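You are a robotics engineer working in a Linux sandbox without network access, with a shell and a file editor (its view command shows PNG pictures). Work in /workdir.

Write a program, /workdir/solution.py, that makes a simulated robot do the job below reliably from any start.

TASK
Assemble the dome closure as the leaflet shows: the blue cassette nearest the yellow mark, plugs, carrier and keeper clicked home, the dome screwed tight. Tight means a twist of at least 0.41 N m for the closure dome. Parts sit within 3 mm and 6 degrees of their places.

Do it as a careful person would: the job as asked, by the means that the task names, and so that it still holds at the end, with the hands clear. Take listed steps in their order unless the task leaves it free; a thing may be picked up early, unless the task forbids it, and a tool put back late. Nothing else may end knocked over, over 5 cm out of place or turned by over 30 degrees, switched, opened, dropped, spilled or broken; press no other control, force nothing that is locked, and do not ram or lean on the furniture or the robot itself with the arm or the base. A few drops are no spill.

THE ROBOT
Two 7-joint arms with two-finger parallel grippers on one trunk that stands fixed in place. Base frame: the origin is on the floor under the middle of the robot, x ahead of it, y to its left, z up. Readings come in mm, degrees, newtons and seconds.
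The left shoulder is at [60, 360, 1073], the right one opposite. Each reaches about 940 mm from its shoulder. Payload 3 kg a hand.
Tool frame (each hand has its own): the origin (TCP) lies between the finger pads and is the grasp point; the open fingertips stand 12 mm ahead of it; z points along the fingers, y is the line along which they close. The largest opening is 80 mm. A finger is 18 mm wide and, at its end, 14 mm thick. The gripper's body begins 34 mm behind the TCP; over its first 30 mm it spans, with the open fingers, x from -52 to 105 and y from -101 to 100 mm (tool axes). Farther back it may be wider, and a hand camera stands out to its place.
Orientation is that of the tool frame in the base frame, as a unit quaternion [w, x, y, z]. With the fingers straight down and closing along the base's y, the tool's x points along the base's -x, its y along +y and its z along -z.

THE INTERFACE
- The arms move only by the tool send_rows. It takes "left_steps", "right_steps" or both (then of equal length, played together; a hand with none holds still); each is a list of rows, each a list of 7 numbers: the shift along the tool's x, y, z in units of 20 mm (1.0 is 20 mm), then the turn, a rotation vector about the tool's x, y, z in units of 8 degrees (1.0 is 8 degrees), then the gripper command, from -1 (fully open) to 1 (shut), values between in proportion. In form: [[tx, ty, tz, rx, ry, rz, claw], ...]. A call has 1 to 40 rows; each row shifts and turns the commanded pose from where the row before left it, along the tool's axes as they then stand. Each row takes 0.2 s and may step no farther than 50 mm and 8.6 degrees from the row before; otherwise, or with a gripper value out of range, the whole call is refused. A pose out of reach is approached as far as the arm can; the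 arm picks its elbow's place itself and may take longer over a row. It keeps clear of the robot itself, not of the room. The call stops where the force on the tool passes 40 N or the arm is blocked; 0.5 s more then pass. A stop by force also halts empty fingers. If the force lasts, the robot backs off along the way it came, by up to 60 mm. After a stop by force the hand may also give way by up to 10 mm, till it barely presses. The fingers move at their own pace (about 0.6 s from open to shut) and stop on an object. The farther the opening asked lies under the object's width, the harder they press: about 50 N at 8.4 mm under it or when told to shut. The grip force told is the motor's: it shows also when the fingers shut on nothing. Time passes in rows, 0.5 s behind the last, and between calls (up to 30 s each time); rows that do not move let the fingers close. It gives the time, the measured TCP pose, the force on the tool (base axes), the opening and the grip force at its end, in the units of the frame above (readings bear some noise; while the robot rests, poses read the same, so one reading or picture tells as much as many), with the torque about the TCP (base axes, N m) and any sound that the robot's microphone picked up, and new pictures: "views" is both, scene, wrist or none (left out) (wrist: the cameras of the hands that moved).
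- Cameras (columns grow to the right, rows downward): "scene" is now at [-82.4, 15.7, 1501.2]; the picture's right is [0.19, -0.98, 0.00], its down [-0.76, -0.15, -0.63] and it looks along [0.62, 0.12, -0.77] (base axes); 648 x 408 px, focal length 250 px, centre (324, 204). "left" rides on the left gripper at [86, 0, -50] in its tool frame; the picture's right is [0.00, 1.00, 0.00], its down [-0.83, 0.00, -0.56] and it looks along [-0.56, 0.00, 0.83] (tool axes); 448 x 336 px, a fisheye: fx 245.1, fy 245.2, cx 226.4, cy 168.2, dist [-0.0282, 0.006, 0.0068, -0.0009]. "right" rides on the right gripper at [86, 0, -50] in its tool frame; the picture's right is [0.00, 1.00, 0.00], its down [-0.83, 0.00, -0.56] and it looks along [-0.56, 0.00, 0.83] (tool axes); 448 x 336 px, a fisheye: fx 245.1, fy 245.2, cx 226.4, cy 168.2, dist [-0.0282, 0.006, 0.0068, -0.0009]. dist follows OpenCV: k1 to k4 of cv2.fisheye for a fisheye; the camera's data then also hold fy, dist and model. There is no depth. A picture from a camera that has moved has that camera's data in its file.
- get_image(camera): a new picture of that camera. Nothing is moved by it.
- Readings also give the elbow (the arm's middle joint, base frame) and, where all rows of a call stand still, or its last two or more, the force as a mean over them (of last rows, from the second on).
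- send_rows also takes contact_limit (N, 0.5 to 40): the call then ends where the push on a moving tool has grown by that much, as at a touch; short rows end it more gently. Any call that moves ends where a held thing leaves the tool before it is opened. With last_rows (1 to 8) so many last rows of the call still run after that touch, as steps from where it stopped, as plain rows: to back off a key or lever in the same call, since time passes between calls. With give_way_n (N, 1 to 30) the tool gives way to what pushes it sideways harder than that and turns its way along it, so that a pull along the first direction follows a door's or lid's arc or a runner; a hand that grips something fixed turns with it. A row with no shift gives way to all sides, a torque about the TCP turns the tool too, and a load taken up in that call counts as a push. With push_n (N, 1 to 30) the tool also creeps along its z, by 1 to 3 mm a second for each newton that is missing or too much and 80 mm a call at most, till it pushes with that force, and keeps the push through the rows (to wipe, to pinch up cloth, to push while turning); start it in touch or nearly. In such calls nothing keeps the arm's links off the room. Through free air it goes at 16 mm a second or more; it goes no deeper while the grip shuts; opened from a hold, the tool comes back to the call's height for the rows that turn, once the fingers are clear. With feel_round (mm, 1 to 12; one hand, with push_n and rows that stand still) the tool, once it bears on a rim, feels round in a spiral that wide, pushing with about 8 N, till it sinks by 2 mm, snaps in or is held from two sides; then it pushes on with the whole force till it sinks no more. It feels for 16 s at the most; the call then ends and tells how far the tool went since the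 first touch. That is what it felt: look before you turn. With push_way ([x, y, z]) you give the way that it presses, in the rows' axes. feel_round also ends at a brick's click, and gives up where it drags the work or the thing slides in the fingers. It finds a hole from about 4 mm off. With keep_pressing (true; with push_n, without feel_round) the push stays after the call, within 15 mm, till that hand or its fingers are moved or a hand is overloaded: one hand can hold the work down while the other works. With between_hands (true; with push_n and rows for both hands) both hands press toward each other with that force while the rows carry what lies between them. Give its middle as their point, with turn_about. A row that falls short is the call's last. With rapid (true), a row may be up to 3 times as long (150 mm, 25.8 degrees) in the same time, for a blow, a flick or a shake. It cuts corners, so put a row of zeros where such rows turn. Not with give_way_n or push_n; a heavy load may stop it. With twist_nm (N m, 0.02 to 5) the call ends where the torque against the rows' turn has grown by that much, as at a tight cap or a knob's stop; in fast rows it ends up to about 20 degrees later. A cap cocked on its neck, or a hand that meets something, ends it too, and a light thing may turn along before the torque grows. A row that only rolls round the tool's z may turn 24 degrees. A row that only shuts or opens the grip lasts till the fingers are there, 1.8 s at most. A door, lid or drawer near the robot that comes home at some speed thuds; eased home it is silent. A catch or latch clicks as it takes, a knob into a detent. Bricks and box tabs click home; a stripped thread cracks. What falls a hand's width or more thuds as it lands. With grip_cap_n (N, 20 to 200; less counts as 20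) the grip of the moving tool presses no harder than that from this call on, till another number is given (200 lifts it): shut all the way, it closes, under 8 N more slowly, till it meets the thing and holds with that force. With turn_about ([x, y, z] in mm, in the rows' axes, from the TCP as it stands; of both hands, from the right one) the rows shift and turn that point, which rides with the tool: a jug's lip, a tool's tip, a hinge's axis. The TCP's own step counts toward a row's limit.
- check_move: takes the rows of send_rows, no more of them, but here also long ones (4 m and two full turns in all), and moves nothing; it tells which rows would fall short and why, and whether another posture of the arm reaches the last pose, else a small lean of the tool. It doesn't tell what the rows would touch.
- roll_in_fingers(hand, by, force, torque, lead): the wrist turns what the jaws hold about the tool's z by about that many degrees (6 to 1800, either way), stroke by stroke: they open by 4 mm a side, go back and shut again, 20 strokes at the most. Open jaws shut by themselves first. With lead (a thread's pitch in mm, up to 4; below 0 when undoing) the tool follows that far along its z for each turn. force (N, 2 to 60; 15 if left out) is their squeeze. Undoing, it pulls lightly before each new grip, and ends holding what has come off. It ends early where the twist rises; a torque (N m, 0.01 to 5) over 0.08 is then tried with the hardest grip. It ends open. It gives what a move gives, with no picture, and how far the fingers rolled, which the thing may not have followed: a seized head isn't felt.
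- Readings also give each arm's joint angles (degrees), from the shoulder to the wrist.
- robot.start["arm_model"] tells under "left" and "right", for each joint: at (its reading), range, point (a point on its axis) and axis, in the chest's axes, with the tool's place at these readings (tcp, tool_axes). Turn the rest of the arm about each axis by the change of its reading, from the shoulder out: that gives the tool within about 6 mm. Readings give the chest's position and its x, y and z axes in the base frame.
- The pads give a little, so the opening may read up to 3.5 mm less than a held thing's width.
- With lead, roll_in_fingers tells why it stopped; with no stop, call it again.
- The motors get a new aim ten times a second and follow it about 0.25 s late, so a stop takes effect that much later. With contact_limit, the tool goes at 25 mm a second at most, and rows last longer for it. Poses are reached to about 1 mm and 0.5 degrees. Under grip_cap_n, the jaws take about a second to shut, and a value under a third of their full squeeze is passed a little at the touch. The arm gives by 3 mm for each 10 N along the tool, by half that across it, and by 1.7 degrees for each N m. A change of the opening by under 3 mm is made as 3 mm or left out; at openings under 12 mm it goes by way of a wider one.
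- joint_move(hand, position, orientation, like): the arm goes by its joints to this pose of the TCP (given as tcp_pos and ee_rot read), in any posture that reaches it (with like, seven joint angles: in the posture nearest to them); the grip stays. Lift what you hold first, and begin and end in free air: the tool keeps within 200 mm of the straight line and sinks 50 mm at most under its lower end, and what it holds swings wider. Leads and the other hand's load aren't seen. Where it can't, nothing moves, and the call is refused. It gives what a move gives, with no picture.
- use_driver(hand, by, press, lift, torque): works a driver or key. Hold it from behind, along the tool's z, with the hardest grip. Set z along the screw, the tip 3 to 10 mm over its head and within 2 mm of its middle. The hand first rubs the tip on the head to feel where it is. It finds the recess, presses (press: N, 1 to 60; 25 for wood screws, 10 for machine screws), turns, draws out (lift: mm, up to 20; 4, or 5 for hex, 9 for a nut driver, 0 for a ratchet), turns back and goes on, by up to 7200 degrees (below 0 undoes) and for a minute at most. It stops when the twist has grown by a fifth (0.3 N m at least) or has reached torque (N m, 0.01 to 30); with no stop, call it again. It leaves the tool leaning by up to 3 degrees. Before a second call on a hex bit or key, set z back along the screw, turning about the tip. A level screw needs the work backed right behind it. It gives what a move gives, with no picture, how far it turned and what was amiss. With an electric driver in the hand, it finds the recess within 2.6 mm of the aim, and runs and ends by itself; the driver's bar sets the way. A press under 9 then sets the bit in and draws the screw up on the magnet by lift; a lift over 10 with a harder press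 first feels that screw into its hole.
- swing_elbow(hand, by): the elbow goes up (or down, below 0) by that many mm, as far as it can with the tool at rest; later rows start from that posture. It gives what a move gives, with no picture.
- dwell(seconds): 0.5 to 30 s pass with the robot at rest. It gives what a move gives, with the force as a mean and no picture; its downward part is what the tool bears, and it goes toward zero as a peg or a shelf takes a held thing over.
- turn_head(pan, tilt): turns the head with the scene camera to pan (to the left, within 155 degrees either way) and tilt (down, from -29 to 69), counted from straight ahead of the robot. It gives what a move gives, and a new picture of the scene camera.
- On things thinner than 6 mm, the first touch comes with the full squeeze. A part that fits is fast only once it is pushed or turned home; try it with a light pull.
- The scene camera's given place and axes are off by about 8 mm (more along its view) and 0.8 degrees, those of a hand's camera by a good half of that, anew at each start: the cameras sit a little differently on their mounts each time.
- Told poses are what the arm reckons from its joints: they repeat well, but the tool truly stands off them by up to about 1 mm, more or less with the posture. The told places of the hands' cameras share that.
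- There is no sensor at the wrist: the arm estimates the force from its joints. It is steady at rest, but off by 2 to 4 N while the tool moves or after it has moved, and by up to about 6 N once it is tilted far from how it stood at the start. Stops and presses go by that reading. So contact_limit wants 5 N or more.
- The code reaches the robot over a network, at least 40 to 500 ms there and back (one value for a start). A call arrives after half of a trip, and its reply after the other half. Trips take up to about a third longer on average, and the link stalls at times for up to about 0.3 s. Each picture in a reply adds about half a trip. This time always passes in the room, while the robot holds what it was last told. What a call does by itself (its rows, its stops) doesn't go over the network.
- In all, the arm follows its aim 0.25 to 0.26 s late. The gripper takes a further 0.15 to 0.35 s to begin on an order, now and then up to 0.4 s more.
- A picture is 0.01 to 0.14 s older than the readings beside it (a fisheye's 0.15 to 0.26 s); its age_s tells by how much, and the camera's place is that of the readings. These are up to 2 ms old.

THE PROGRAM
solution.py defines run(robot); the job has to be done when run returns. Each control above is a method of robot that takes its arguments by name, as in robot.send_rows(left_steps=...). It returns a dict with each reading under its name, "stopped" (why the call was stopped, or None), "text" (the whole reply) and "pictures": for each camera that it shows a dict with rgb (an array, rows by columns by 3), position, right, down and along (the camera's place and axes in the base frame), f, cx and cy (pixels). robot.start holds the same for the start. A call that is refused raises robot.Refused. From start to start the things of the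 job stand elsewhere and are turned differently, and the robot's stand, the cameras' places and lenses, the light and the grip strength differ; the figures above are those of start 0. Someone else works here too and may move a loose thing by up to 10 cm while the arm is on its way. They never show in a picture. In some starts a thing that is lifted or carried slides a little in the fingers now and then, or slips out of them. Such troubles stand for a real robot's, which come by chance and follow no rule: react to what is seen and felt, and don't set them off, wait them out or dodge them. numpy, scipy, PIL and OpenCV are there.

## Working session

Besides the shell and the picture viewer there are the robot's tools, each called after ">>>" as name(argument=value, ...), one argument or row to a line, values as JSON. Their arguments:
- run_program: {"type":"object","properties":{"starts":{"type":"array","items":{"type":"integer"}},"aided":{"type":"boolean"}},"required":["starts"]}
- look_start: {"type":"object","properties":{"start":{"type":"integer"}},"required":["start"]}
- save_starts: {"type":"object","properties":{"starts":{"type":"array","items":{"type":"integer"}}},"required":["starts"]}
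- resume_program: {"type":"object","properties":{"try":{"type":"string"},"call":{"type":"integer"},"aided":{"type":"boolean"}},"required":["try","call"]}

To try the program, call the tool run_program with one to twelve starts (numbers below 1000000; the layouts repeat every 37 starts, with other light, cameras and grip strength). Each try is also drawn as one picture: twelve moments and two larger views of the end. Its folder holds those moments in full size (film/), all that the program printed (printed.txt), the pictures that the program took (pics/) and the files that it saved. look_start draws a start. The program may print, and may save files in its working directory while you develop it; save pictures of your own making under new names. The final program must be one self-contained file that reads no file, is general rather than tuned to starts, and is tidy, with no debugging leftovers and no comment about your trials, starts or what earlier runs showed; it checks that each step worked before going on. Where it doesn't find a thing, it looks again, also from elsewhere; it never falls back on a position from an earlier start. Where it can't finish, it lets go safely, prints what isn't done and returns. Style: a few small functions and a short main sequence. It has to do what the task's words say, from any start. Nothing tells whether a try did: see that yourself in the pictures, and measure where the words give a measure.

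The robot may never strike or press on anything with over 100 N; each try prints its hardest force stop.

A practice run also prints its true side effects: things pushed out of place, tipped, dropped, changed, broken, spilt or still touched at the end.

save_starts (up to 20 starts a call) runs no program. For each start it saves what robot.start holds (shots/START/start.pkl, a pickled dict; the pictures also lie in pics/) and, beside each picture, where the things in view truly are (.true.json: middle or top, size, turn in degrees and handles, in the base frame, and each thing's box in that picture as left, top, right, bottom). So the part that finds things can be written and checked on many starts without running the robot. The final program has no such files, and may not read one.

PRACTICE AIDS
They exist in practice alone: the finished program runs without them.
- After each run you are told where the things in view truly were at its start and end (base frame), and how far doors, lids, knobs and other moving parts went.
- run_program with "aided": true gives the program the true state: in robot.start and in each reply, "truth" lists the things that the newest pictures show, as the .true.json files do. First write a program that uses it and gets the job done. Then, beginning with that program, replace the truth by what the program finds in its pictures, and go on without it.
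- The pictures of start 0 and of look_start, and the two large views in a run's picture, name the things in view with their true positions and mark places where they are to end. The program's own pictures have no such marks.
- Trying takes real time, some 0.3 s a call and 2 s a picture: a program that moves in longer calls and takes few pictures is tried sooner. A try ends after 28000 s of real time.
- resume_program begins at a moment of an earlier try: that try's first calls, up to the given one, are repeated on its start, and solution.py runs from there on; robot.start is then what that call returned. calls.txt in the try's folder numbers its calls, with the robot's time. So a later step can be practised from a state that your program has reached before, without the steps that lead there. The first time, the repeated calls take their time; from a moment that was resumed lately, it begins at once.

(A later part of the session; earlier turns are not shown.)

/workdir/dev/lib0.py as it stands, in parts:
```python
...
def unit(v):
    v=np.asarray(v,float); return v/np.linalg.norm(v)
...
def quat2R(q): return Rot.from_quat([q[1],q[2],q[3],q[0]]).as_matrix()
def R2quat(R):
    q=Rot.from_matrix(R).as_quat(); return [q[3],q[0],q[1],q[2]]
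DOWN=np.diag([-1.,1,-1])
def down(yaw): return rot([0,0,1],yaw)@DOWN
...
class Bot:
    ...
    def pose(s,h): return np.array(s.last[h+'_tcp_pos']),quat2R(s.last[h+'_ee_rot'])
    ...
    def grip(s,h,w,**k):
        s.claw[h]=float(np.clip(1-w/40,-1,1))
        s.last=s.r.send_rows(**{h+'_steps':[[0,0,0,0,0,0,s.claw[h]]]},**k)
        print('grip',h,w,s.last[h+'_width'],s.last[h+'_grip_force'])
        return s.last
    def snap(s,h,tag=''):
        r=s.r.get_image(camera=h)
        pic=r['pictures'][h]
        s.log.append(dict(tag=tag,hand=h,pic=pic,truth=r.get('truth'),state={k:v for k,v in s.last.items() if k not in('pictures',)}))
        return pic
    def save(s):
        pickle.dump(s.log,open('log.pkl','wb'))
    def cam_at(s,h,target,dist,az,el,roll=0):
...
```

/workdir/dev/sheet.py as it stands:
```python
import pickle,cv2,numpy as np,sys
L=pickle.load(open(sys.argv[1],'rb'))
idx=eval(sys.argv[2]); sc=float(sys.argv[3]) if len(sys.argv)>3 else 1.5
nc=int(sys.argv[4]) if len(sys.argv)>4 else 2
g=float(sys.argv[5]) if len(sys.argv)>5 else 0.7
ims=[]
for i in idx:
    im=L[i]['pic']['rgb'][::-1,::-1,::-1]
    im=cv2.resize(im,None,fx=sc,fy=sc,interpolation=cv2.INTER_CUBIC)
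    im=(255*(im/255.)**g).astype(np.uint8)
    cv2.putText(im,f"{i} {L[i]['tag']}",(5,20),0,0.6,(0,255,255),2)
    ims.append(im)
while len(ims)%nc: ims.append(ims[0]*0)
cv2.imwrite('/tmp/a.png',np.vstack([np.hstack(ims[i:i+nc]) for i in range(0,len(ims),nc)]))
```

View /tmp/a1.png

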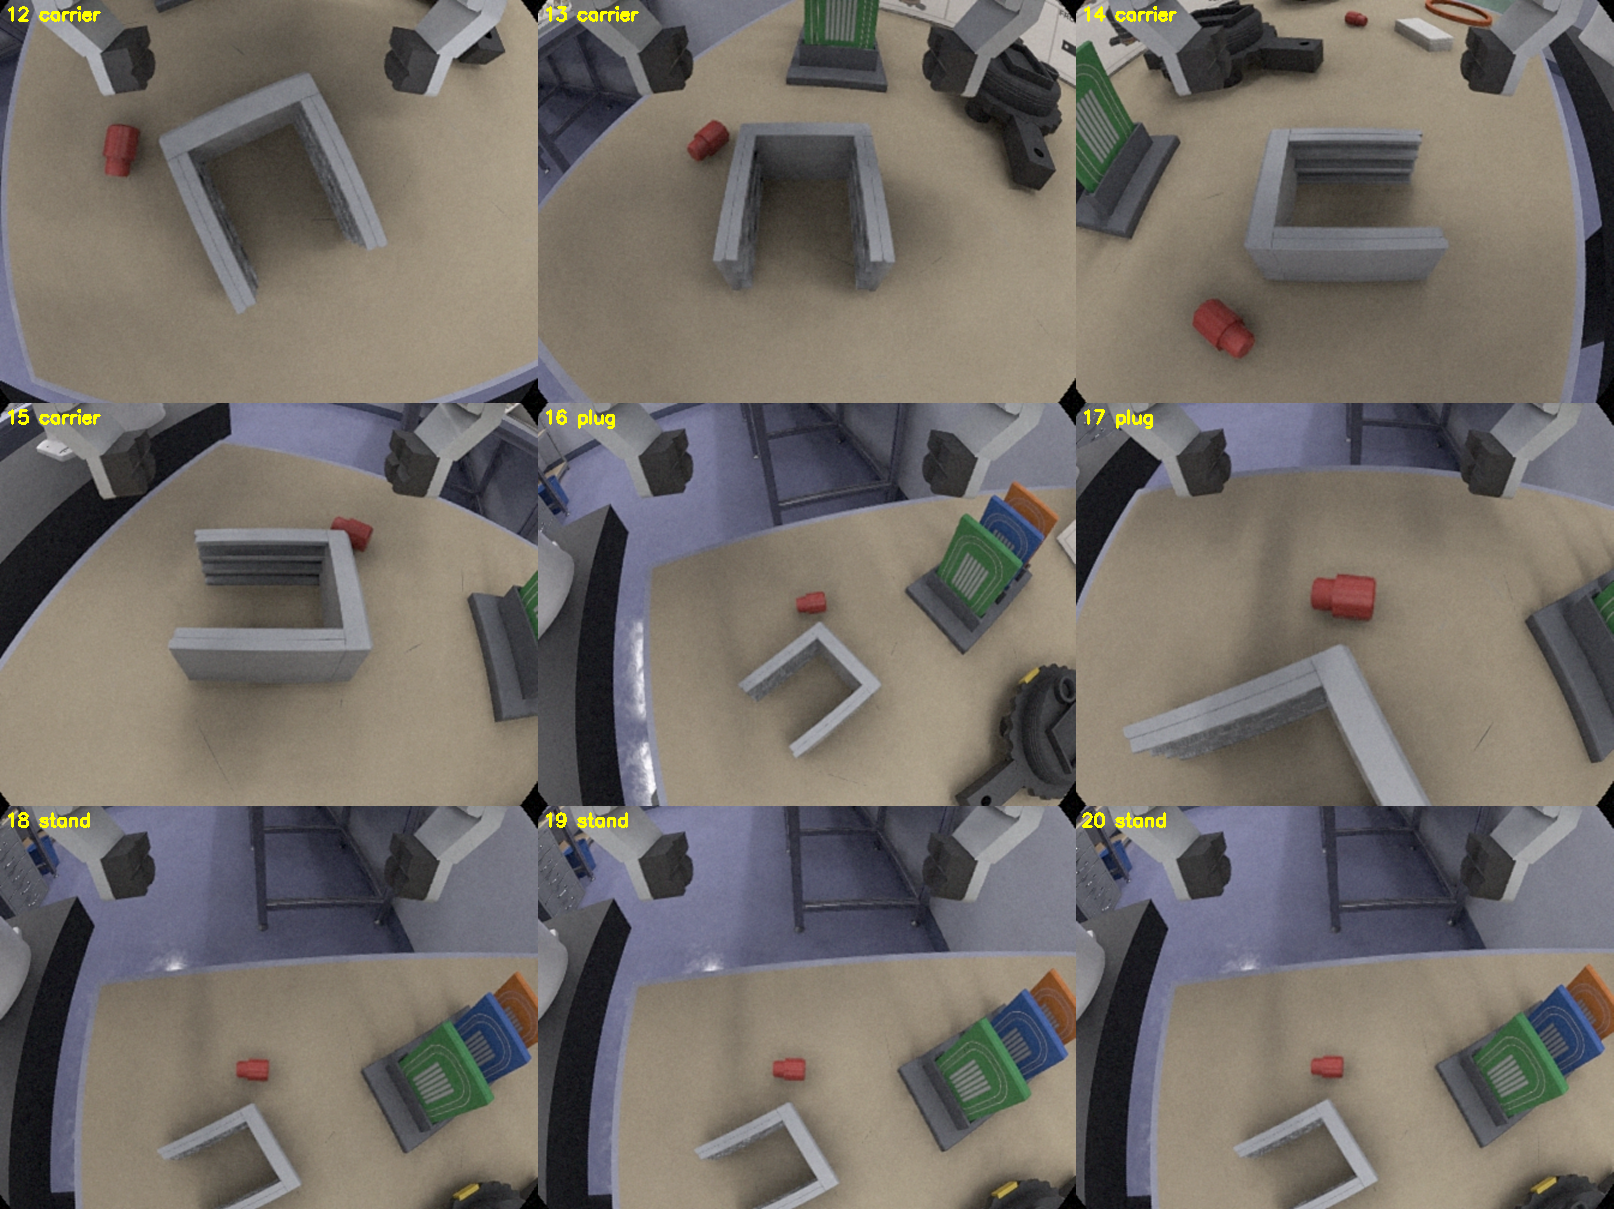

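View /tmp/a2.png

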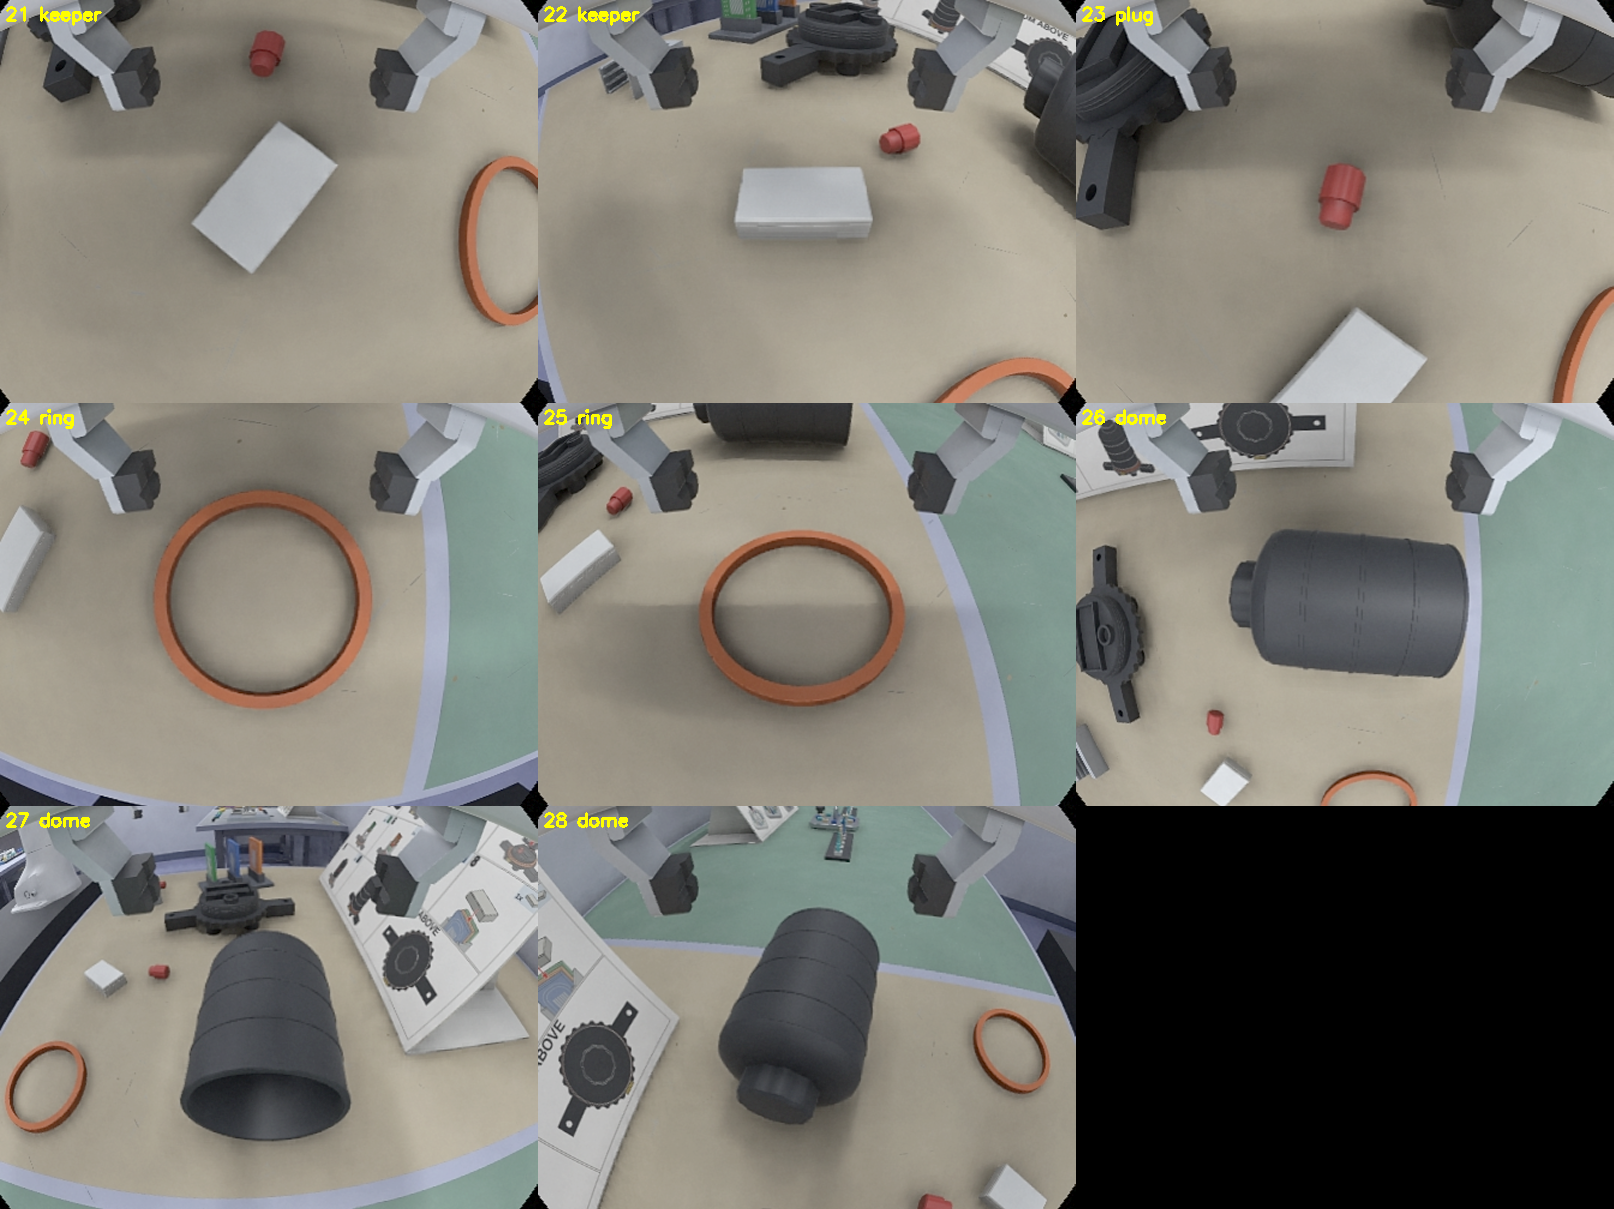

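```bash
cd /workdir; cut -c1-260 runs/005_start16/printed.txt | sed -n 14,62p; head -20 runs/005_start16/calls.txt | cut -c1-300
```

```text
move left [545.2  66.4 856. ] err [ 0.1 -0.1 -0.2] 0.1 F [0.4, -0.9, 1.1] J [13.7, 23.0, 17.0, 124.0, -11.0, 33.6, -21.4] None
base [545.  78. 856.] [ 0.01  0.01 -1.  ]
move left [545.2  77.6 856. ] err [ 0.1  0.1 -0.8] 0.4 F [-0.4, -2.0, -0.4] J [35.2, 21.6, -4.8, 125.0, 1.8, 33.6, 89.6] None
base [542.  60. 863.] [ 0.    0.19 -0.98]
move left [542.   59.8 863.2] err [-0.9 -0.   0.8] 0.4 F [0.0, -1.1, -0.1] J [67.0, 27.9, -33.9, 118.7, 9.1, 44.6, 118.2] None
base [545.  55. 847.] [-0.01  0.07 -1.  ]
move left [545.   55.1 846.5] err [ 0.8 -0.1 -0.6] 0.3 F [-0.1, -1.7, -0.3] J [32.1, 25.1, 0.6, 119.9, -5.7, 38.1, -42.9] None
carrier [419. 172. 790.] [-0.56  0.   -0.83]
move left [545.8  55.  900. ] err [-0.5  0.5 -0.4] 0.3 F [0.5, -1.8, -0.4] J [31.6, 18.8, 1.2, 120.0, -5.2, 44.0, -43.4] None
move left [419.2 172.  900. ] err [-0.2 -0.1  0.4] 0.4 F [0.7, -2.1, 0.6] J [29.0, 9.7, -6.7, 132.2, 14.1, 70.6, 13.7] None
move left [419.2 172.  790.4] err [-0.5  1.2 -0.4] 0.3 F [0.9, -3.1, -0.3] J [30.0, 24.8, -6.9, 131.1, 18.4, 58.2, 8.3] None
carrier [387. 177. 818.] [ 0.01  0.01 -1.  ]
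move left [387.1 177.2 817.8] err [ 0.6 -0.9  0.3] 0.2 F [-0.5, -1.8, 0.5] J [45.6, 6.4, -15.0, 160.3, 3.7, 13.2, 52.0] None
carrier [381. 161. 818.] [ 0.01 -0.01 -1.  ]
move left [381.2 160.9 817.8] err [-0.3 -0.2  0.1] 0.3 F [-0.5, -1.3, -0.8] J [30.4, 6.3, 1.5, 160.1, 1.4, 12.7, -34.8] None
carrier [371. 183. 818.] [-0.01  0.01 -1.  ]
move left [370.8 183.1 817.8] err [-0.4  0.2 -0.4] 0.3 F [0.5, -1.2, 0.2] J [2.1, 4.9, 25.1, 162.8, -10.2, 13.5, -207.8] None
plug [429. 240. 782.] [-0.24  0.   -0.97]
move left [370.4 183.3 900. ] err [ 0.2 -1.3 -0.2] 0.4 F [0.1, -0.4, -0.3] J [-82.6, 39.5, 103.3, 158.7, -55.8, 49.0, -175.6] None
move left [428.6 240.  900. ] err [-37.  -36.8   0.6] 75.1 F [-1.3, -1.7, 0.4] J [-76.7, 94.5, 95.5, 152.3, -81.9, 94.8, -208.9] None
move left [428.6 240.  781.9] err [-36.9 -36.5 117.7] 75.2 F [-0.5, -1.8, -0.1] J [-76.3, 98.8, 95.6, 152.2, -83.9, 98.6, -208.5] None
plug [395. 262. 796.] [-0.   -0.07 -1.  ]
move left [395.  262.2 795.9] err [0.  0.3 0.2] 0.6 F [0.0, -2.2, -0.4] J [-87.5, 78.8, 75.7, 156.4, -97.1, 70.2, -202.3] None
stand [586. 234. 840.] [-0.53 -0.19 -0.83]
move left [395.  262.5 900. ] err [-0.4  0.6  0.6] 0.0 F [1.0, -0.4, -2.0] J [-92.9, 78.8, 96.0, 158.7, -78.7, 78.0, -205.2] None
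move left [585.5 233.8 900. ] err [-176.    24.9    0.7] 69.8 F [-0.3, -0.4, -3.0] J [-88.6, 98.7, 94.8, 154.7, -85.4, 95.2, -208.7] None
move left [585.5 233.8 840.4] err [-175.1   23.8   60. ] 70.0 F [-0.2, 0.0, -2.6] J [-88.2, 98.5, 94.8, 154.5, -85.5, 95.2, -208.5] None
stand [546. 219. 866.] [ 0.1   0.04 -0.99]
move left [410.4 257.6 900.4] err [0.  0.1 0. ] 0.2 F [-0.2, 0.1, -2.5] J [-88.2, 98.6, 94.8, 154.5, -85.5, 95.2, -208.5] None
move left [545.6 219.2 900. ] err [-135.1   37.3    0.5] 65.6 F [-0.5, 0.4, -2.4] J [-88.0, 98.5, 94.8, 154.5, -85.4, 95.1, -208.8] None
move left [545.6 219.2 866.3] err [-133.9   36.4   34.1] 65.5 F [-0.8, -0.3, -1.7] J [-87.3, 98.1, 95.0, 154.2, -85.4, 95.3, -208.4] None
stand [547. 213. 866.] [ 0.01 -0.01 -1.  ]
move left [411.7 255.6 900.4] err [-0.2 -0.1  0. ] 0.0 F [-0.9, -0.2, -1.7] J [-87.4, 98.1, 95.0, 154.2, -85.4, 95.3, -208.4] None
move left [547.2 212.9 900. ] err [-135.8   41.7    0.4] 154.1 F [-0.9, -0.7, -2.1] J [-87.1, 98.1, 95.0, 154.1, -85.4, 95.3, -208.8] None
move left [547.2 212.9 866. ] err [-135.8   40.7   34.5] 154.1 F [-0.6, -0.9, -2.0] J [-86.8, 98.7, 95.0, 154.0, -85.7, 95.9, -208.6] None
move left [ 450.  400. 1000.] err [ -38.6 -146.5  -98.6] 83.7 F [-0.1, -1.1, -1.5] J [-86.4, 98.4, 95.3, 153.9, -85.5, 96.2, -208.8] None
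keeper [429. -52. 787.] [-0.41  0.   -0.91]
move right [ 401.2 -449.5 1099.7] err [-1.2 -0.9  0.2] 0.0 F [0.9, -1.3, -1.5] J [-1.9, -37.5, -11.4, 148.9, -7.4, 68.2, -8.2] None
move right [429.2 -52.  900. ] err [ 1.2 -0.9  0.5] 0.1 F [2.4, -1.6, -0.9] J [20.1, 14.2, 15.4, 125.9, 11.6, 60.7, 28.3] None
move right [429.2 -52.  787.4] err [-1.   0.5 -0.2] 0.0 F [0.2, -2.7, -0.8] J [21.6, 28.5, 14.2, 125.6, 9.5, 46.9, 27.6] None
keeper [397. -47. 809.] [ 0.07  0.08 -0.99]
move right [396.6 -46.6 808.7] err [-0.7 -0.1  0. ] 0.4 F [1.2, -2.2, -3.6] J [26.8, 16.9, 12.9, 147.9, -15.6, 9.7, 3.9] None
plug [498. -52. 784.] [-0.24  0.   -0.97]
move right [395.9 -46.7 900. ] err [ 0.8  0.6 -0.1] 0.0 F [1.9, -2.1, -3.1] J [19.6, 1.0, 23.2, 149.1, 0.9, 23.8, -8.1] None
move right [497.6 -52.  900. ] err [ 0.4 -0.7 -0.4] 0.2 F [1.1, -1.8, -1.1] J [18.1, 18.1, 15.4, 120.5, 3.4, 54.1, 31.0] None
move right [497.6 -52.  783.9] err [-0.5  0.2 -0.1] 0.4 F [1.0, -1.6, -0.3] J [19.7, 32.1, 13.5, 119.9, 0.9, 40.9, 31.2] None
ring [ 412. -199.  785.] [-0.56  0.   -0.83]
move right [497.1 -51.8 900. ] err [-0.1  0.2  0.5] 0.2 F [2.8, -0.1, -3.0] J [18.0, 17.9, 15.6, 120.8, 4.0, 53.8, 30.7] None
move right [ 412.2 -199.   900. ] err [-0.5  0.5  0.4] 0.2 F [2.6, -0.6, -1.0] J [7.9, 7.6, 11.8, 135.4, 10.4, 69.8, 13.7] None
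1 2.7 s send_rows
2 4.8 s send_rows
3 4.9 s get_image
4 6.2 s send_rows
5 6.4 s get_image
6 7.6 s send_rows
7 7.8 s get_image
8 9.3 s send_rows
9 9.4 s get_image
10 10.8 s send_rows
11 10.9 s get_image
12 12.2 s send_rows
13 12.3 s get_image
14 13.8 s send_rows
15 15.6 s send_rows
16 15.7 s get_image
17 17.3 s send_rows
18 17.4 s get_image
19 19.7 s send_rows
20 19.8 s get_image
```

View /workdir/runs/005_start16/film.png

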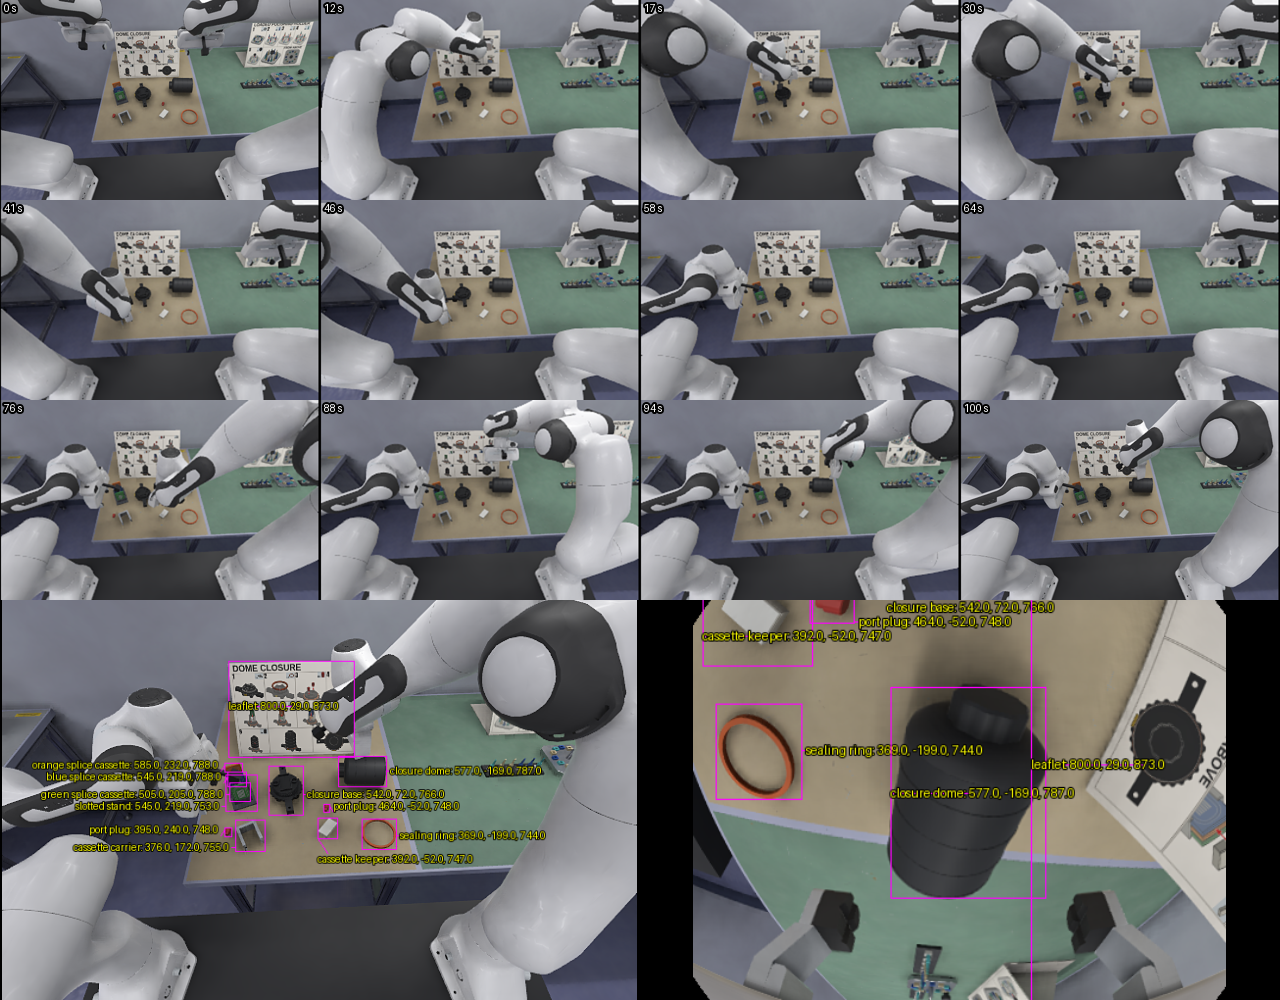

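```bash
cd /workdir/dev; cat > kin0.py <<'E'
class Chain:
    def __init__(s,m,chest):
        s.at=np.radians(m['at']); s.lo,s.hi=np.radians(m['range']).T
        s.pt=np.array(m['point'])+chest; s.ax=np.array([unit(a) for a in m['axis']])
        s.tcp=np.array(m['tcp'])+chest; s.R=Rot.from_matrix(np.array(m['tool_axes']).T).as_matrix()
        s.K=np.array([np.cross(np.eye(3),a) for a in s.ax])
    def fk(s,q):
        q=np.atleast_2d(q); n=len(q)
        R=np.tile(np.eye(3),(n,1,1)); t=np.zeros((n,3)); P=[];A=[]
        for i in range(7):
            P.append(R@s.pt[i]+t); A.append(R@s.ax[i])
            a=(q[:,i]-s.at[i])[:,None,None]
            R=R@(np.eye(3)+np.sin(a)*s.K[i]+(1-np.cos(a))*(s.K[i]@s.K[i]))
            t=P[-1]-R@s.pt[i]
        return R@s.tcp+t,R@s.R,np.stack(P,1),np.stack(A,1)
    def ik(s,p,R,q0,it=60):
        q=np.atleast_2d(q0).copy()
        for k in range(it):
            p1,R1,P,A=s.fk(q)
            e=np.hstack([(p-p1)/300,Rot.from_matrix(R@R1.transpose(0,2,1)).as_rotvec()])
            J=np.concatenate([np.cross(A,p1[:,None]-P)/300,A],2).transpose(0,2,1)
            dq=(J.transpose(0,2,1)@np.linalg.solve(J@J.transpose(0,2,1)+0.002*np.eye(6),e[...,None]))[...,0]
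            dq/=np.maximum(1,np.abs(dq).max(1,keepdims=True)/0.4)
            q=np.clip(q+dq,s.lo+0.1,s.hi-0.1)
        return q,np.linalg.norm(e,axis=1)*300
def jmove(b,h,p,R):
    c=Chain(b.r.start['arm_model'][h],np.array(b.r.start['chest position']))
    q0=np.tile(c.at,(24,1)); rng=np.random.default_rng(0); q0[1:]+=rng.normal(size=(23,7))*[.4,.2,.4,.2,.8,.5,1.5]
    q,e=c.ik(np.array(p,float),R,q0)
    cost=e*10+np.abs((q-c.at)*[1,1,1,1,1,1,.3]).sum(1); i=cost.argmin()
    try:
        b.last=b.r.joint_move(hand=h,position=[float(x) for x in p],orientation=[float(x) for x in R2quat(R)],like=[float(x) for x in np.degrees(q[i])])
    except b.r.Refused as ex:
        print('refused',np.round(p),e[i].round(1),np.degrees(q[i]).round(),ex); return False
    qa=np.radians(b.last[h+'_joint angles'])
    print('jm',h,np.round(p),'e',e[i].round(1),'like',np.degrees(q[i]).round(),'got',np.degrees(qa).round(),'err',(b.pose(h)[0]-p).round(1),'fk',(c.fk(qa)[0][0]-b.pose(h)[0]).round(1),'t',b.last['t'],b.last['stopped'])
    return True
E
cat > e3.py <<'E'
def frame(z,x):
    z=unit(z); x=unit(np.asarray(x,float)-z*np.dot(x,z)); return np.array([x,np.cross(z,x),z]).T
def run(robot):
    b=Bot(robot)
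    P=np.array([430,0,1080.])
    p,R=b.cam_at('left',P+[0,0,60],260,90,5)
    jmove(b,'left',p,R)
    print(b.last['text'])
    for yaw in [0,45,90,-45,-90,-135,170]:
        jmove(b,'right',P,down(yaw))
        b.snap('left',f'yaw{yaw}')
    jmove(b,'right',P,down(90))
    b.snap('right','open')
    for w in [60,40,20,0]:
        b.grip('right',w); b.snap('left',f'w{w}'); b.snap('right',f'w{w}')
    print(b.last['text'])
    b.grip('right',80)
    # fingers toward the left camera
    for x in ([0,0,1],[-1,0,0]):
        jmove(b,'right',P+[0,-30,40],frame([0,1,0],x)); b.snap('left','front')
    jmove(b,'right',P+[0,-150,0],DOWN)
    # small moves
    for d in [[0,0,0],[.5,0,0],[.5,0,0],[.5,0,0],[0,0,0],[-.5,0,0],[-.5,0,0],[0,.3,0],[0,.3,0],[0,.3,0],[0,0,1],[0,0,1],[0,0,-1],[2,0,0],[-2,0,0],[10,0,0],[0,0,0],[0,0,0]]:
        p0=b.pose('right')[0]
        b.last=robot.send_rows(right_steps=[[d[0]/20,d[1]/20,d[2]/20,0,0,0,-1]])
        print(d,(DOWN.T@(b.pose('right')[0]-p0)).round(1),b.last['t'],b.last['right_contact_force'])
    print(robot.check_move(right_steps=[[10,0,0,0,0,0,-1],[-40,0,0,0,0,0,-1]]))
    b.save()
E
cat lib0.py kin0.py e3.py > ../solution.py
```

```text
(no output)
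```

>>> run_program(
  starts=[16],
)

```text
start 16: the program ran to its end; ended at 63 s after 54 calls; force stops 0; side effects: none; picture: runs/006_start16/film.png
truly, at the start (base frame, mm): closure base middle [542.0, 72.0, 766.0], turned -171.0 degrees; blue splice cassette middle [545.0, 219.0, 788.0], turned -71.0 degrees; orange splice cassette middle [585.0, 232.0, 788.0], turned -71.0 degrees; green splice cassette middle [505.0, 205.0, 788.0], turned -71.0 degrees; sealing ring middle [369.0, -199.0, 744.0], turned 35.0 degrees; port plug middle [395.0, 240.0, 748.0], turned 172.0 degrees; port plug middle [464.0, -52.0, 748.0], turned 168.0 degrees; cassette carrier middle [376.0, 172.0, 755.0], turned -65.0 degrees; cassette keeper middle [392.0, -52.0, 747.0], turned 142.0 degrees; closure dome middle [577.0, -169.0, 787.0], turned -4.0 degrees; slotted stand middle [545.0, 219.0, 753.0], turned -71.0 degrees; leaflet middle [800.0, 29.0, 873.0], turned -91.0 degrees
truly, at the end (base frame, mm): closure base middle [542.0, 72.0, 766.0], turned -171.0 degrees; blue splice cassette middle [545.0, 219.0, 788.0], turned -71.0 degrees; orange splice cassette middle [585.0, 232.0, 788.0], turned -71.0 degrees; green splice cassette middle [505.0, 205.0, 788.0], turned -71.0 degrees; sealing ring middle [369.0, -199.0, 744.0], turned 35.0 degrees; port plug middle [395.0, 240.0, 748.0], turned 172.0 degrees; port plug middle [464.0, -52.0, 748.0], turned 168.0 degrees; cassette carrier middle [376.0, 172.0, 755.0], turned -65.0 degrees; cassette keeper middle [392.0, -52.0, 747.0], turned 142.0 degrees; closure dome middle [577.0, -169.0, 787.0], turned -4.0 degrees
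n force: [-0.5, -1.95, -0.24]
left_torque: [0.25, -0.2, -0.1]
left_width: 80.0
left_grip_force: 0.1
left_joint angles: [4.1, -33.2, 3.4, 141.4, 55.5, 73.8, -100.4]
left_elbow: [-44.0, 362.8, 1381.9]
right_tcp_pos: [430.0, 0.4, 1080.0]
right_ee_rot: [-0.001, -0.706, 0.708, 0.002]
right_contact_force: [2.5, -1.6, -1.3]
right_mean force: [2.51, -1.58, -1.29]
right_torque: [-0.08, 0.32, -0.1]
right_width: 0.0
right_grip_force: 31.4
right_joint angles: [25.7, -5.9, 17.9, 123.8, 2.3, 61.9, -47.4]
right_elbow: [90.0, -317.0, 1395.1]
right joints allow a turn about the tool's z of: [160.0, -160.0]
chest position: [0.1, -0.0, 1072.9]
chest axes: [[1.0, 0.0, 0.0], [0.0, 1.0, 0.0], [0.0, 0.0, 1.0]]
head pan, tilt: [-2.4, 52.3]
grip right 80 80.0 0.1
jm right [ 430.  -30. 1120.] e 0.0 like [ 17. -14.   5. 149. 106.  76.  43.] got [ 19. -14.   2. 149. 106.  76.  43.] err [-0.1  0.2  0.1] fk [ 0.3 -0.4 -0.2] t 41.9 None
jm right [ 430.  -30. 1120.] e 0.0 like [ 16. -14.   5. 149. 106.  76. -47.] got [ 17. -14.   5. 149. 106.  76. -47.] err [-0.3  0.3  0.3] fk [ 0.4 -0.5 -0.4] t 45.0 None
jm right [ 430. -150. 1080.] e 0.0 like [ 22. -22.   7. 140.   3.  62.  27.] got [ 22. -22.   7. 140.   3.  62.  27.] err [-0.3  0.  -0.5] fk [ 0.1 -0.2 -0.2] t 48.5 None
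[0, 0, 0] [0.1 0.1 0. ] 49.3 [0.1, -0.4, -3.7]
[0.5, 0, 0] [0. 0. 0.] 50.1 [0.0, -0.4, -3.7]
[0.5, 0, 0] [0. 0. 0.] 50.9 [0.0, -0.4, -3.7]
[0.5, 0, 0] [ 1.1  0.2 -0.3] 51.7 [0.9, -0.4, -3.5]
[0, 0, 0] [0.  0.  0.1] 52.5 [0.9, -0.4, -3.5]
[-0.5, 0, 0] [ 0.  -0.1  0. ] 53.4 [0.9, -0.4, -3.6]
[-0.5, 0, 0] [-1.  -0.2  0.3] 54.2 [1.0, -0.6, -3.3]
[0, 0.3, 0] [ 0.1  0.  -0.1] 55.0 [1.0, -0.6, -3.3]
[0, 0.3, 0] [0. 0. 0.] 55.8 [0.9, -0.6, -3.3]
[0, 0.3, 0] [0.  1.  0.1] 56.6 [0.7, -1.0, -3.2]
[0, 0, 1] [ 0.   0.  -0.1] 57.4 [0.8, -1.1, -3.2]
[0, 0, 1] [-0.1  0.3  1.3] 58.2 [0.9, -1.0, -2.9]
[0, 0, -1] [ 0.  -0.2 -0.6] 59.0 [0.9, -1.1, -3.6]
[2, 0, 0] [ 1.7  0.  -0.5] 59.9 [1.5, -1.7, -3.7]
[-2, 0, 0] [-1.9  0.   0.3] 60.7 [0.8, -1.6, -3.6]
[10, 0, 0] [ 9.9 -0.6  0.4] 61.5 [2.6, -0.5, -1.7]
[0, 0, 0] [-0.1  0.  -0.3] 62.3 [2.5, -0.8, -1.7]
[0, 0, 0] [0. 0. 0.] 63.1 [2.6, -0.8, -1.7]
{'stopped': None, 'text': 'right hand would fall short: row 2 (row 2: the arm is stretched; short by 214.0 mm and 0.0 degrees; no clear posture reaches the last pose from here)', 'right hand would fall short': 'row 2 (row 2: the arm is stretched; short by 214.0 mm and 0.0 degrees; no clear posture reaches the last pose from here)', 'pictures': {}}
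```

```bash
cd /workdir; grep -E "^jm|^grip|refused" runs/006_start16/printed.txt | cut -c1-220; python3 - <<'E'
import pickle,cv2,numpy as np
L=pickle.load(open('runs/006_start16/log.pkl','rb'))
print([(i,l['tag'],l['hand']) for i,l in enumerate(L)])
E
python3 dev/sheet.py runs/006_start16/log.pkl "[0,1,2,3,4,5,6,16,17]" 1.2 3 0.8
```

```text
jm left [ 430.  166. 1198.] e 0.0 like [   3.  -33.    4.  141.   56.   74. -101.] got [   4.  -33.    3.  141.   56.   74. -101.] err [-0.1  0.2  0.2] fk [ 0.1 -0.3 -0.3] t 3.4 None
jm right [ 430.    0. 1080.] e 0.0 like [ 35.  -6.   9. 124.   1.  62.  43.] got [ 35.  -6.   9. 124.   1.  62.  43.] err [ 0.  -0.6  0.3] fk [0.4 0.2 0.5] t 5.7 None
jm right [ 430.    0. 1080.] e 0.0 like [ 35.  -6.   9. 124.   1.  62.  -2.] got [ 36.  -6.   8. 124.   1.  62.  -2.] err [0.1 0.3 0.1] fk [0.3 0.3 0.6] t 8.5 None
jm right [ 430.    0. 1080.] e 0.0 like [ 32.  -6.  12. 124.   1.  62. -47.] got [ 38.  -6.   7. 124.   1.  62. -46.] err [0.1 0.4 0.1] fk [-0.2  0.4  0.3] t 10.6 None
jm right [ 430.    0. 1080.] e 0.0 like [ 33.  -6.  11. 124.   1.  62.  88.] got [ 30.  -6.  14. 124.   1.  62.  88.] err [ 0.1 -0.   0.1] fk [ 0.8 -0.4  0. ] t 14.7 None
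jm right [ 430.    0. 1080.] e 0.0 like [-38. -27.  75. 123.  28.  68. 113.] got [-38. -26.  74. 123.  27.  68. 114.] err [ 0.1 -0.2  0.5] fk [ 0.4 -0.  -0.1] t 17.7 None
jm right [ 430.    0. 1080.] e 0.0 like [  37.   -6.    7.  124.    1.   62. -181.] got [  32.   -6.   12.  124.    1.   62. -182.] err [ 0.1 -0.   0.1] fk [ 0.  -0.2 -0.6] t 25.6 None
jm right [ 430.    0. 1080.] e 0.0 like [  35.   -6.    9.  124.    1.   62. -127.] got [  29.   -6.   14.  124.    2.   62. -127.] err [ 0.1 -0.5 -0.2] fk [ 0.  -0.  -0.4] t 27.9 None
jm right [ 430.    0. 1080.] e 0.0 like [ 32.  -6.  12. 124.   1.  62. -47.] got [ 26.  -6.  18. 124.   2.  62. -47.] err [0.1 0.  0.1] fk [ 0.4 -0.3 -0.6] t 30.8 None
grip right 60 60.2 0.1
grip right 40 40.0 0.1
grip right 20 19.8 0.1
grip right 0 0.0 31.4
grip right 80 80.0 0.1
jm right [ 430.  -30. 1120.] e 0.0 like [ 17. -14.   5. 149. 106.  76.  43.] got [ 19. -14.   2. 149. 106.  76.  43.] err [-0.1  0.2  0.1] fk [ 0.3 -0.4 -0.2] t 41.9 None
jm right [ 430.  -30. 1120.] e 0.0 like [ 16. -14.   5. 149. 106.  76. -47.] got [ 17. -14.   5. 149. 106.  76. -47.] err [-0.3  0.3  0.3] fk [ 0.4 -0.5 -0.4] t 45.0 None
jm right [ 430. -150. 1080.] e 0.0 like [ 22. -22.   7. 140.   3.  62.  27.] got [ 22. -22.   7. 140.   3.  62.  27.] err [-0.3  0.  -0.5] fk [ 0.1 -0.2 -0.2] t 48.5 None
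[(0, 'yaw0', 'left'), (1, 'yaw45', 'left'), (2, 'yaw90', 'left'), (3, 'yaw-45', 'left'), (4, 'yaw-90', 'left'), (5, 'yaw-135', 'left'), (6, 'yaw170', 'left'), (7, 'open', 'right'), (8, 'w60', 'left'), (9, 'w60', 'right'), (10, 'w40', 'left'), (11, 'w40', 'right'), (12, 'w20', 'left'), (13, 'w20', 'right'), (14, 'w0', 'left'), (15, 'w0', 'right'), (16, 'front', 'left'), (17, 'front', 'left')]
```

View /tmp/a.png

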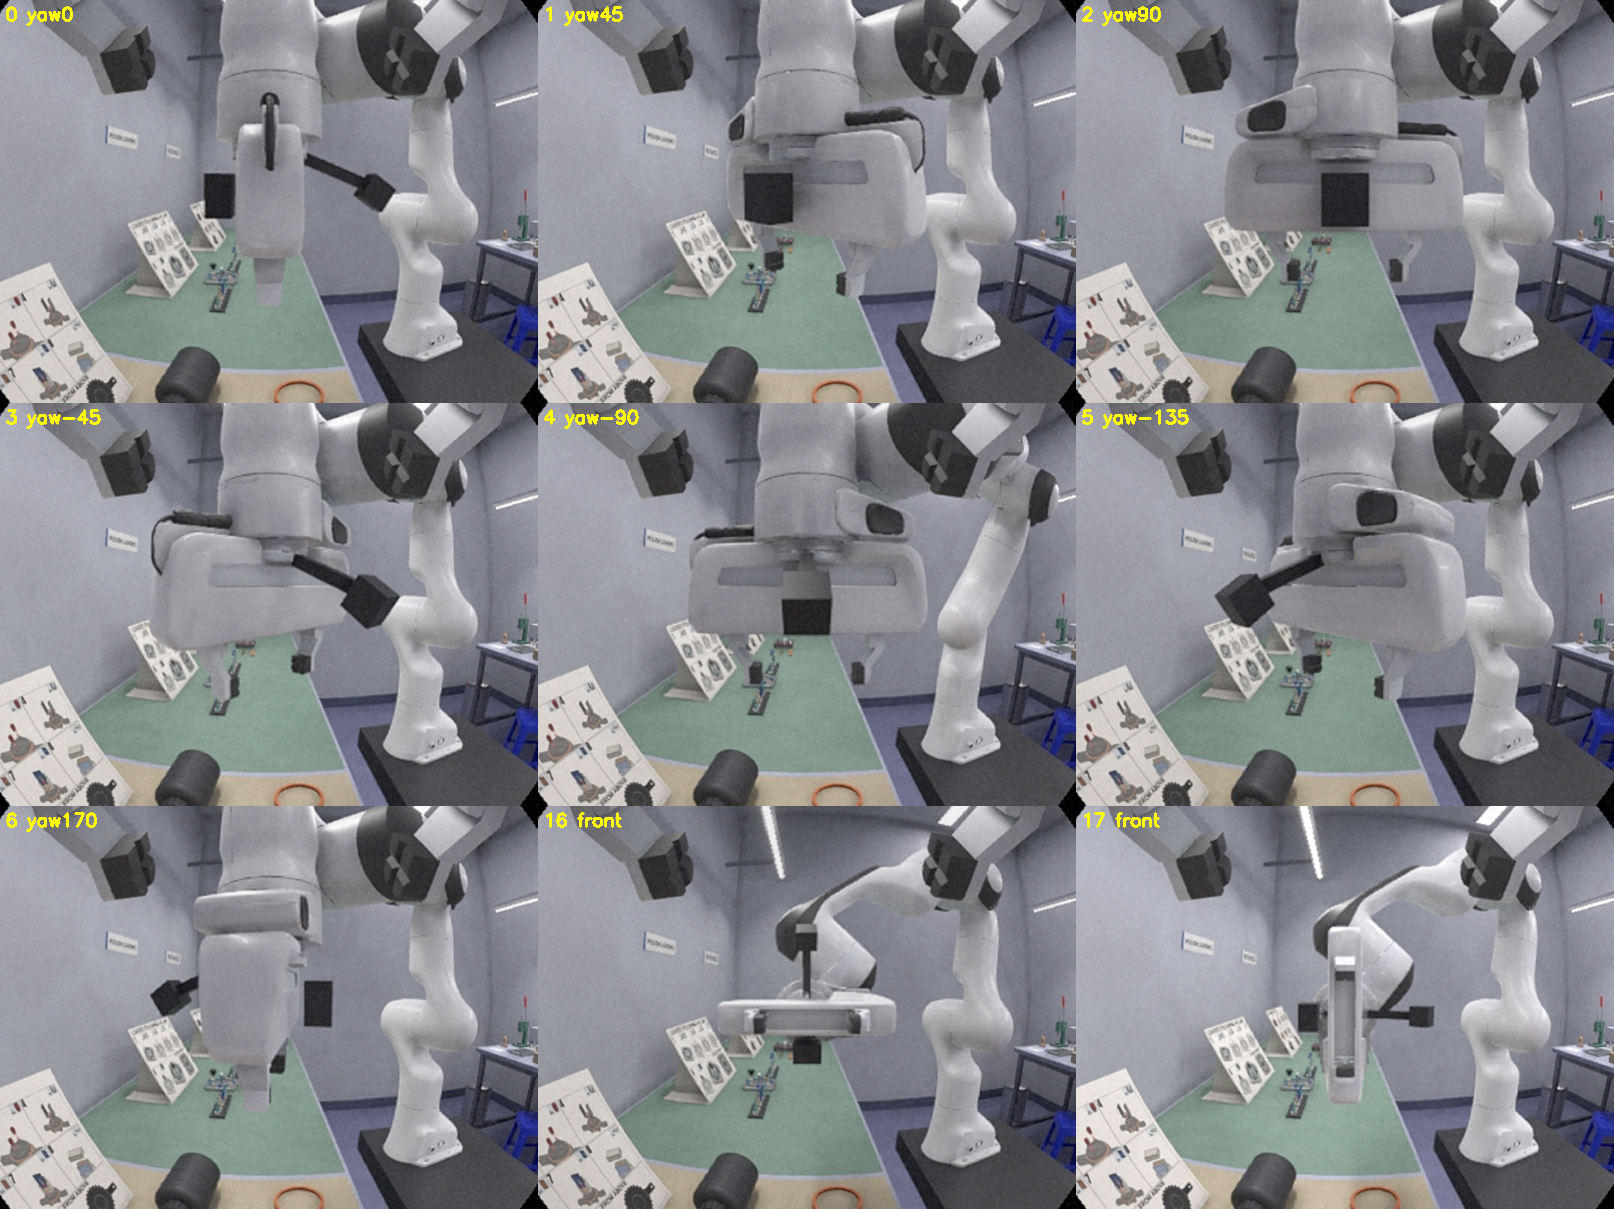

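```bash
cd /workdir/dev; cat > vis0.py <<'E'
from lib0 import *
def project(pic,P):
    C=np.array([pic['right'],pic['down'],pic['along']]); c=(np.asarray(P,float)-pic['position'])@C.T
    if 'dist' in pic:
        r=np.hypot(c[...,0],c[...,1]); th=np.arctan2(r,c[...,2]); k=pic['dist']
        td=th*(1+k[0]*th**2+k[1]*th**4+k[2]*th**6+k[3]*th**8); s=td/np.maximum(r,1e-9)
        return np.stack([pic['cx']+pic['f']*c[...,0]*s,pic['cy']+pic['fy']*c[...,1]*s],-1)
    return np.stack([pic['cx']+pic['f']*c[...,0]/c[...,2],pic['cy']+pic['f']*c[...,1]/c[...,2]],-1)
def rectify(pic,o,ex,ey,xr,yr,sc=4,grid=10,g=0.7):
    xs=np.arange(xr[0],xr[1],1/sc); ys=np.arange(yr[1],yr[0],-1/sc)
    P=np.asarray(o,float)+xs[None,:,None]*np.asarray(ex)+ys[:,None,None]*np.asarray(ey)
    uv=project(pic,P).astype(np.float32)
    im=cv2.remap(pic['rgb'][:,:,::-1].copy(),uv[...,0],uv[...,1],cv2.INTER_CUBIC)
    im=(255*(im/255.)**g).astype(np.uint8)
    if grid:
        ov=im.copy()
        for x in range(int(np.ceil(xr[0]/grid))*grid,int(xr[1]),grid):
            u=int((x-xr[0])*sc); cv2.line(ov,(u,0),(u,im.shape[0]),(0,255,255) if x else (0,0,255),1)
            if x%(2*grid)==0: cv2.putText(im,str(x),(u+2,12),0,0.4,(255,0,0),1)
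        for y in range(int(np.ceil(yr[0]/grid))*grid,int(yr[1]),grid):
            v=int((yr[1]-y)*sc); cv2.line(ov,(0,v),(im.shape[1],v),(0,255,255) if y else (0,0,255),1)
            if y%(2*grid)==0: cv2.putText(im,str(y),(2,v-2),0,0.4,(255,0,0),1)
        im=cv2.addWeighted(im,0.75,ov,0.25,0)
    return im
E
python3 - <<'E'
from vis0 import *
L=pickle.load(open('../runs/006_start16/log.pkl','rb'))
def T(l): return np.array(l['state']['right_tcp_pos']),quat2R(l['state']['right_ee_rot'])
p,R=T(L[0]); a=rectify(L[0]['pic'],p,R[:,0],-R[:,2],(-80,130),(-30,200),3)
p,R=T(L[2]); b=rectify(L[2]['pic'],p,R[:,1],-R[:,2],(-130,130),(-30,200),3)
p,R=T(L[16]); c=rectify(L[16]['pic'],p-34*R[:,2],R[:,1],R[:,0],(-130,130),(-70,120),3)
p,R=T(L[0]); d=rectify(L[0]['pic'],p+100*R[:,1],R[:,0],-R[:,2],(-80,130),(-30,160),3)
cv2.imwrite('/tmp/a.png',np.vstack([np.hstack([a,b]),np.hstack([d,c])]))
E
```

```text
(no output)
```

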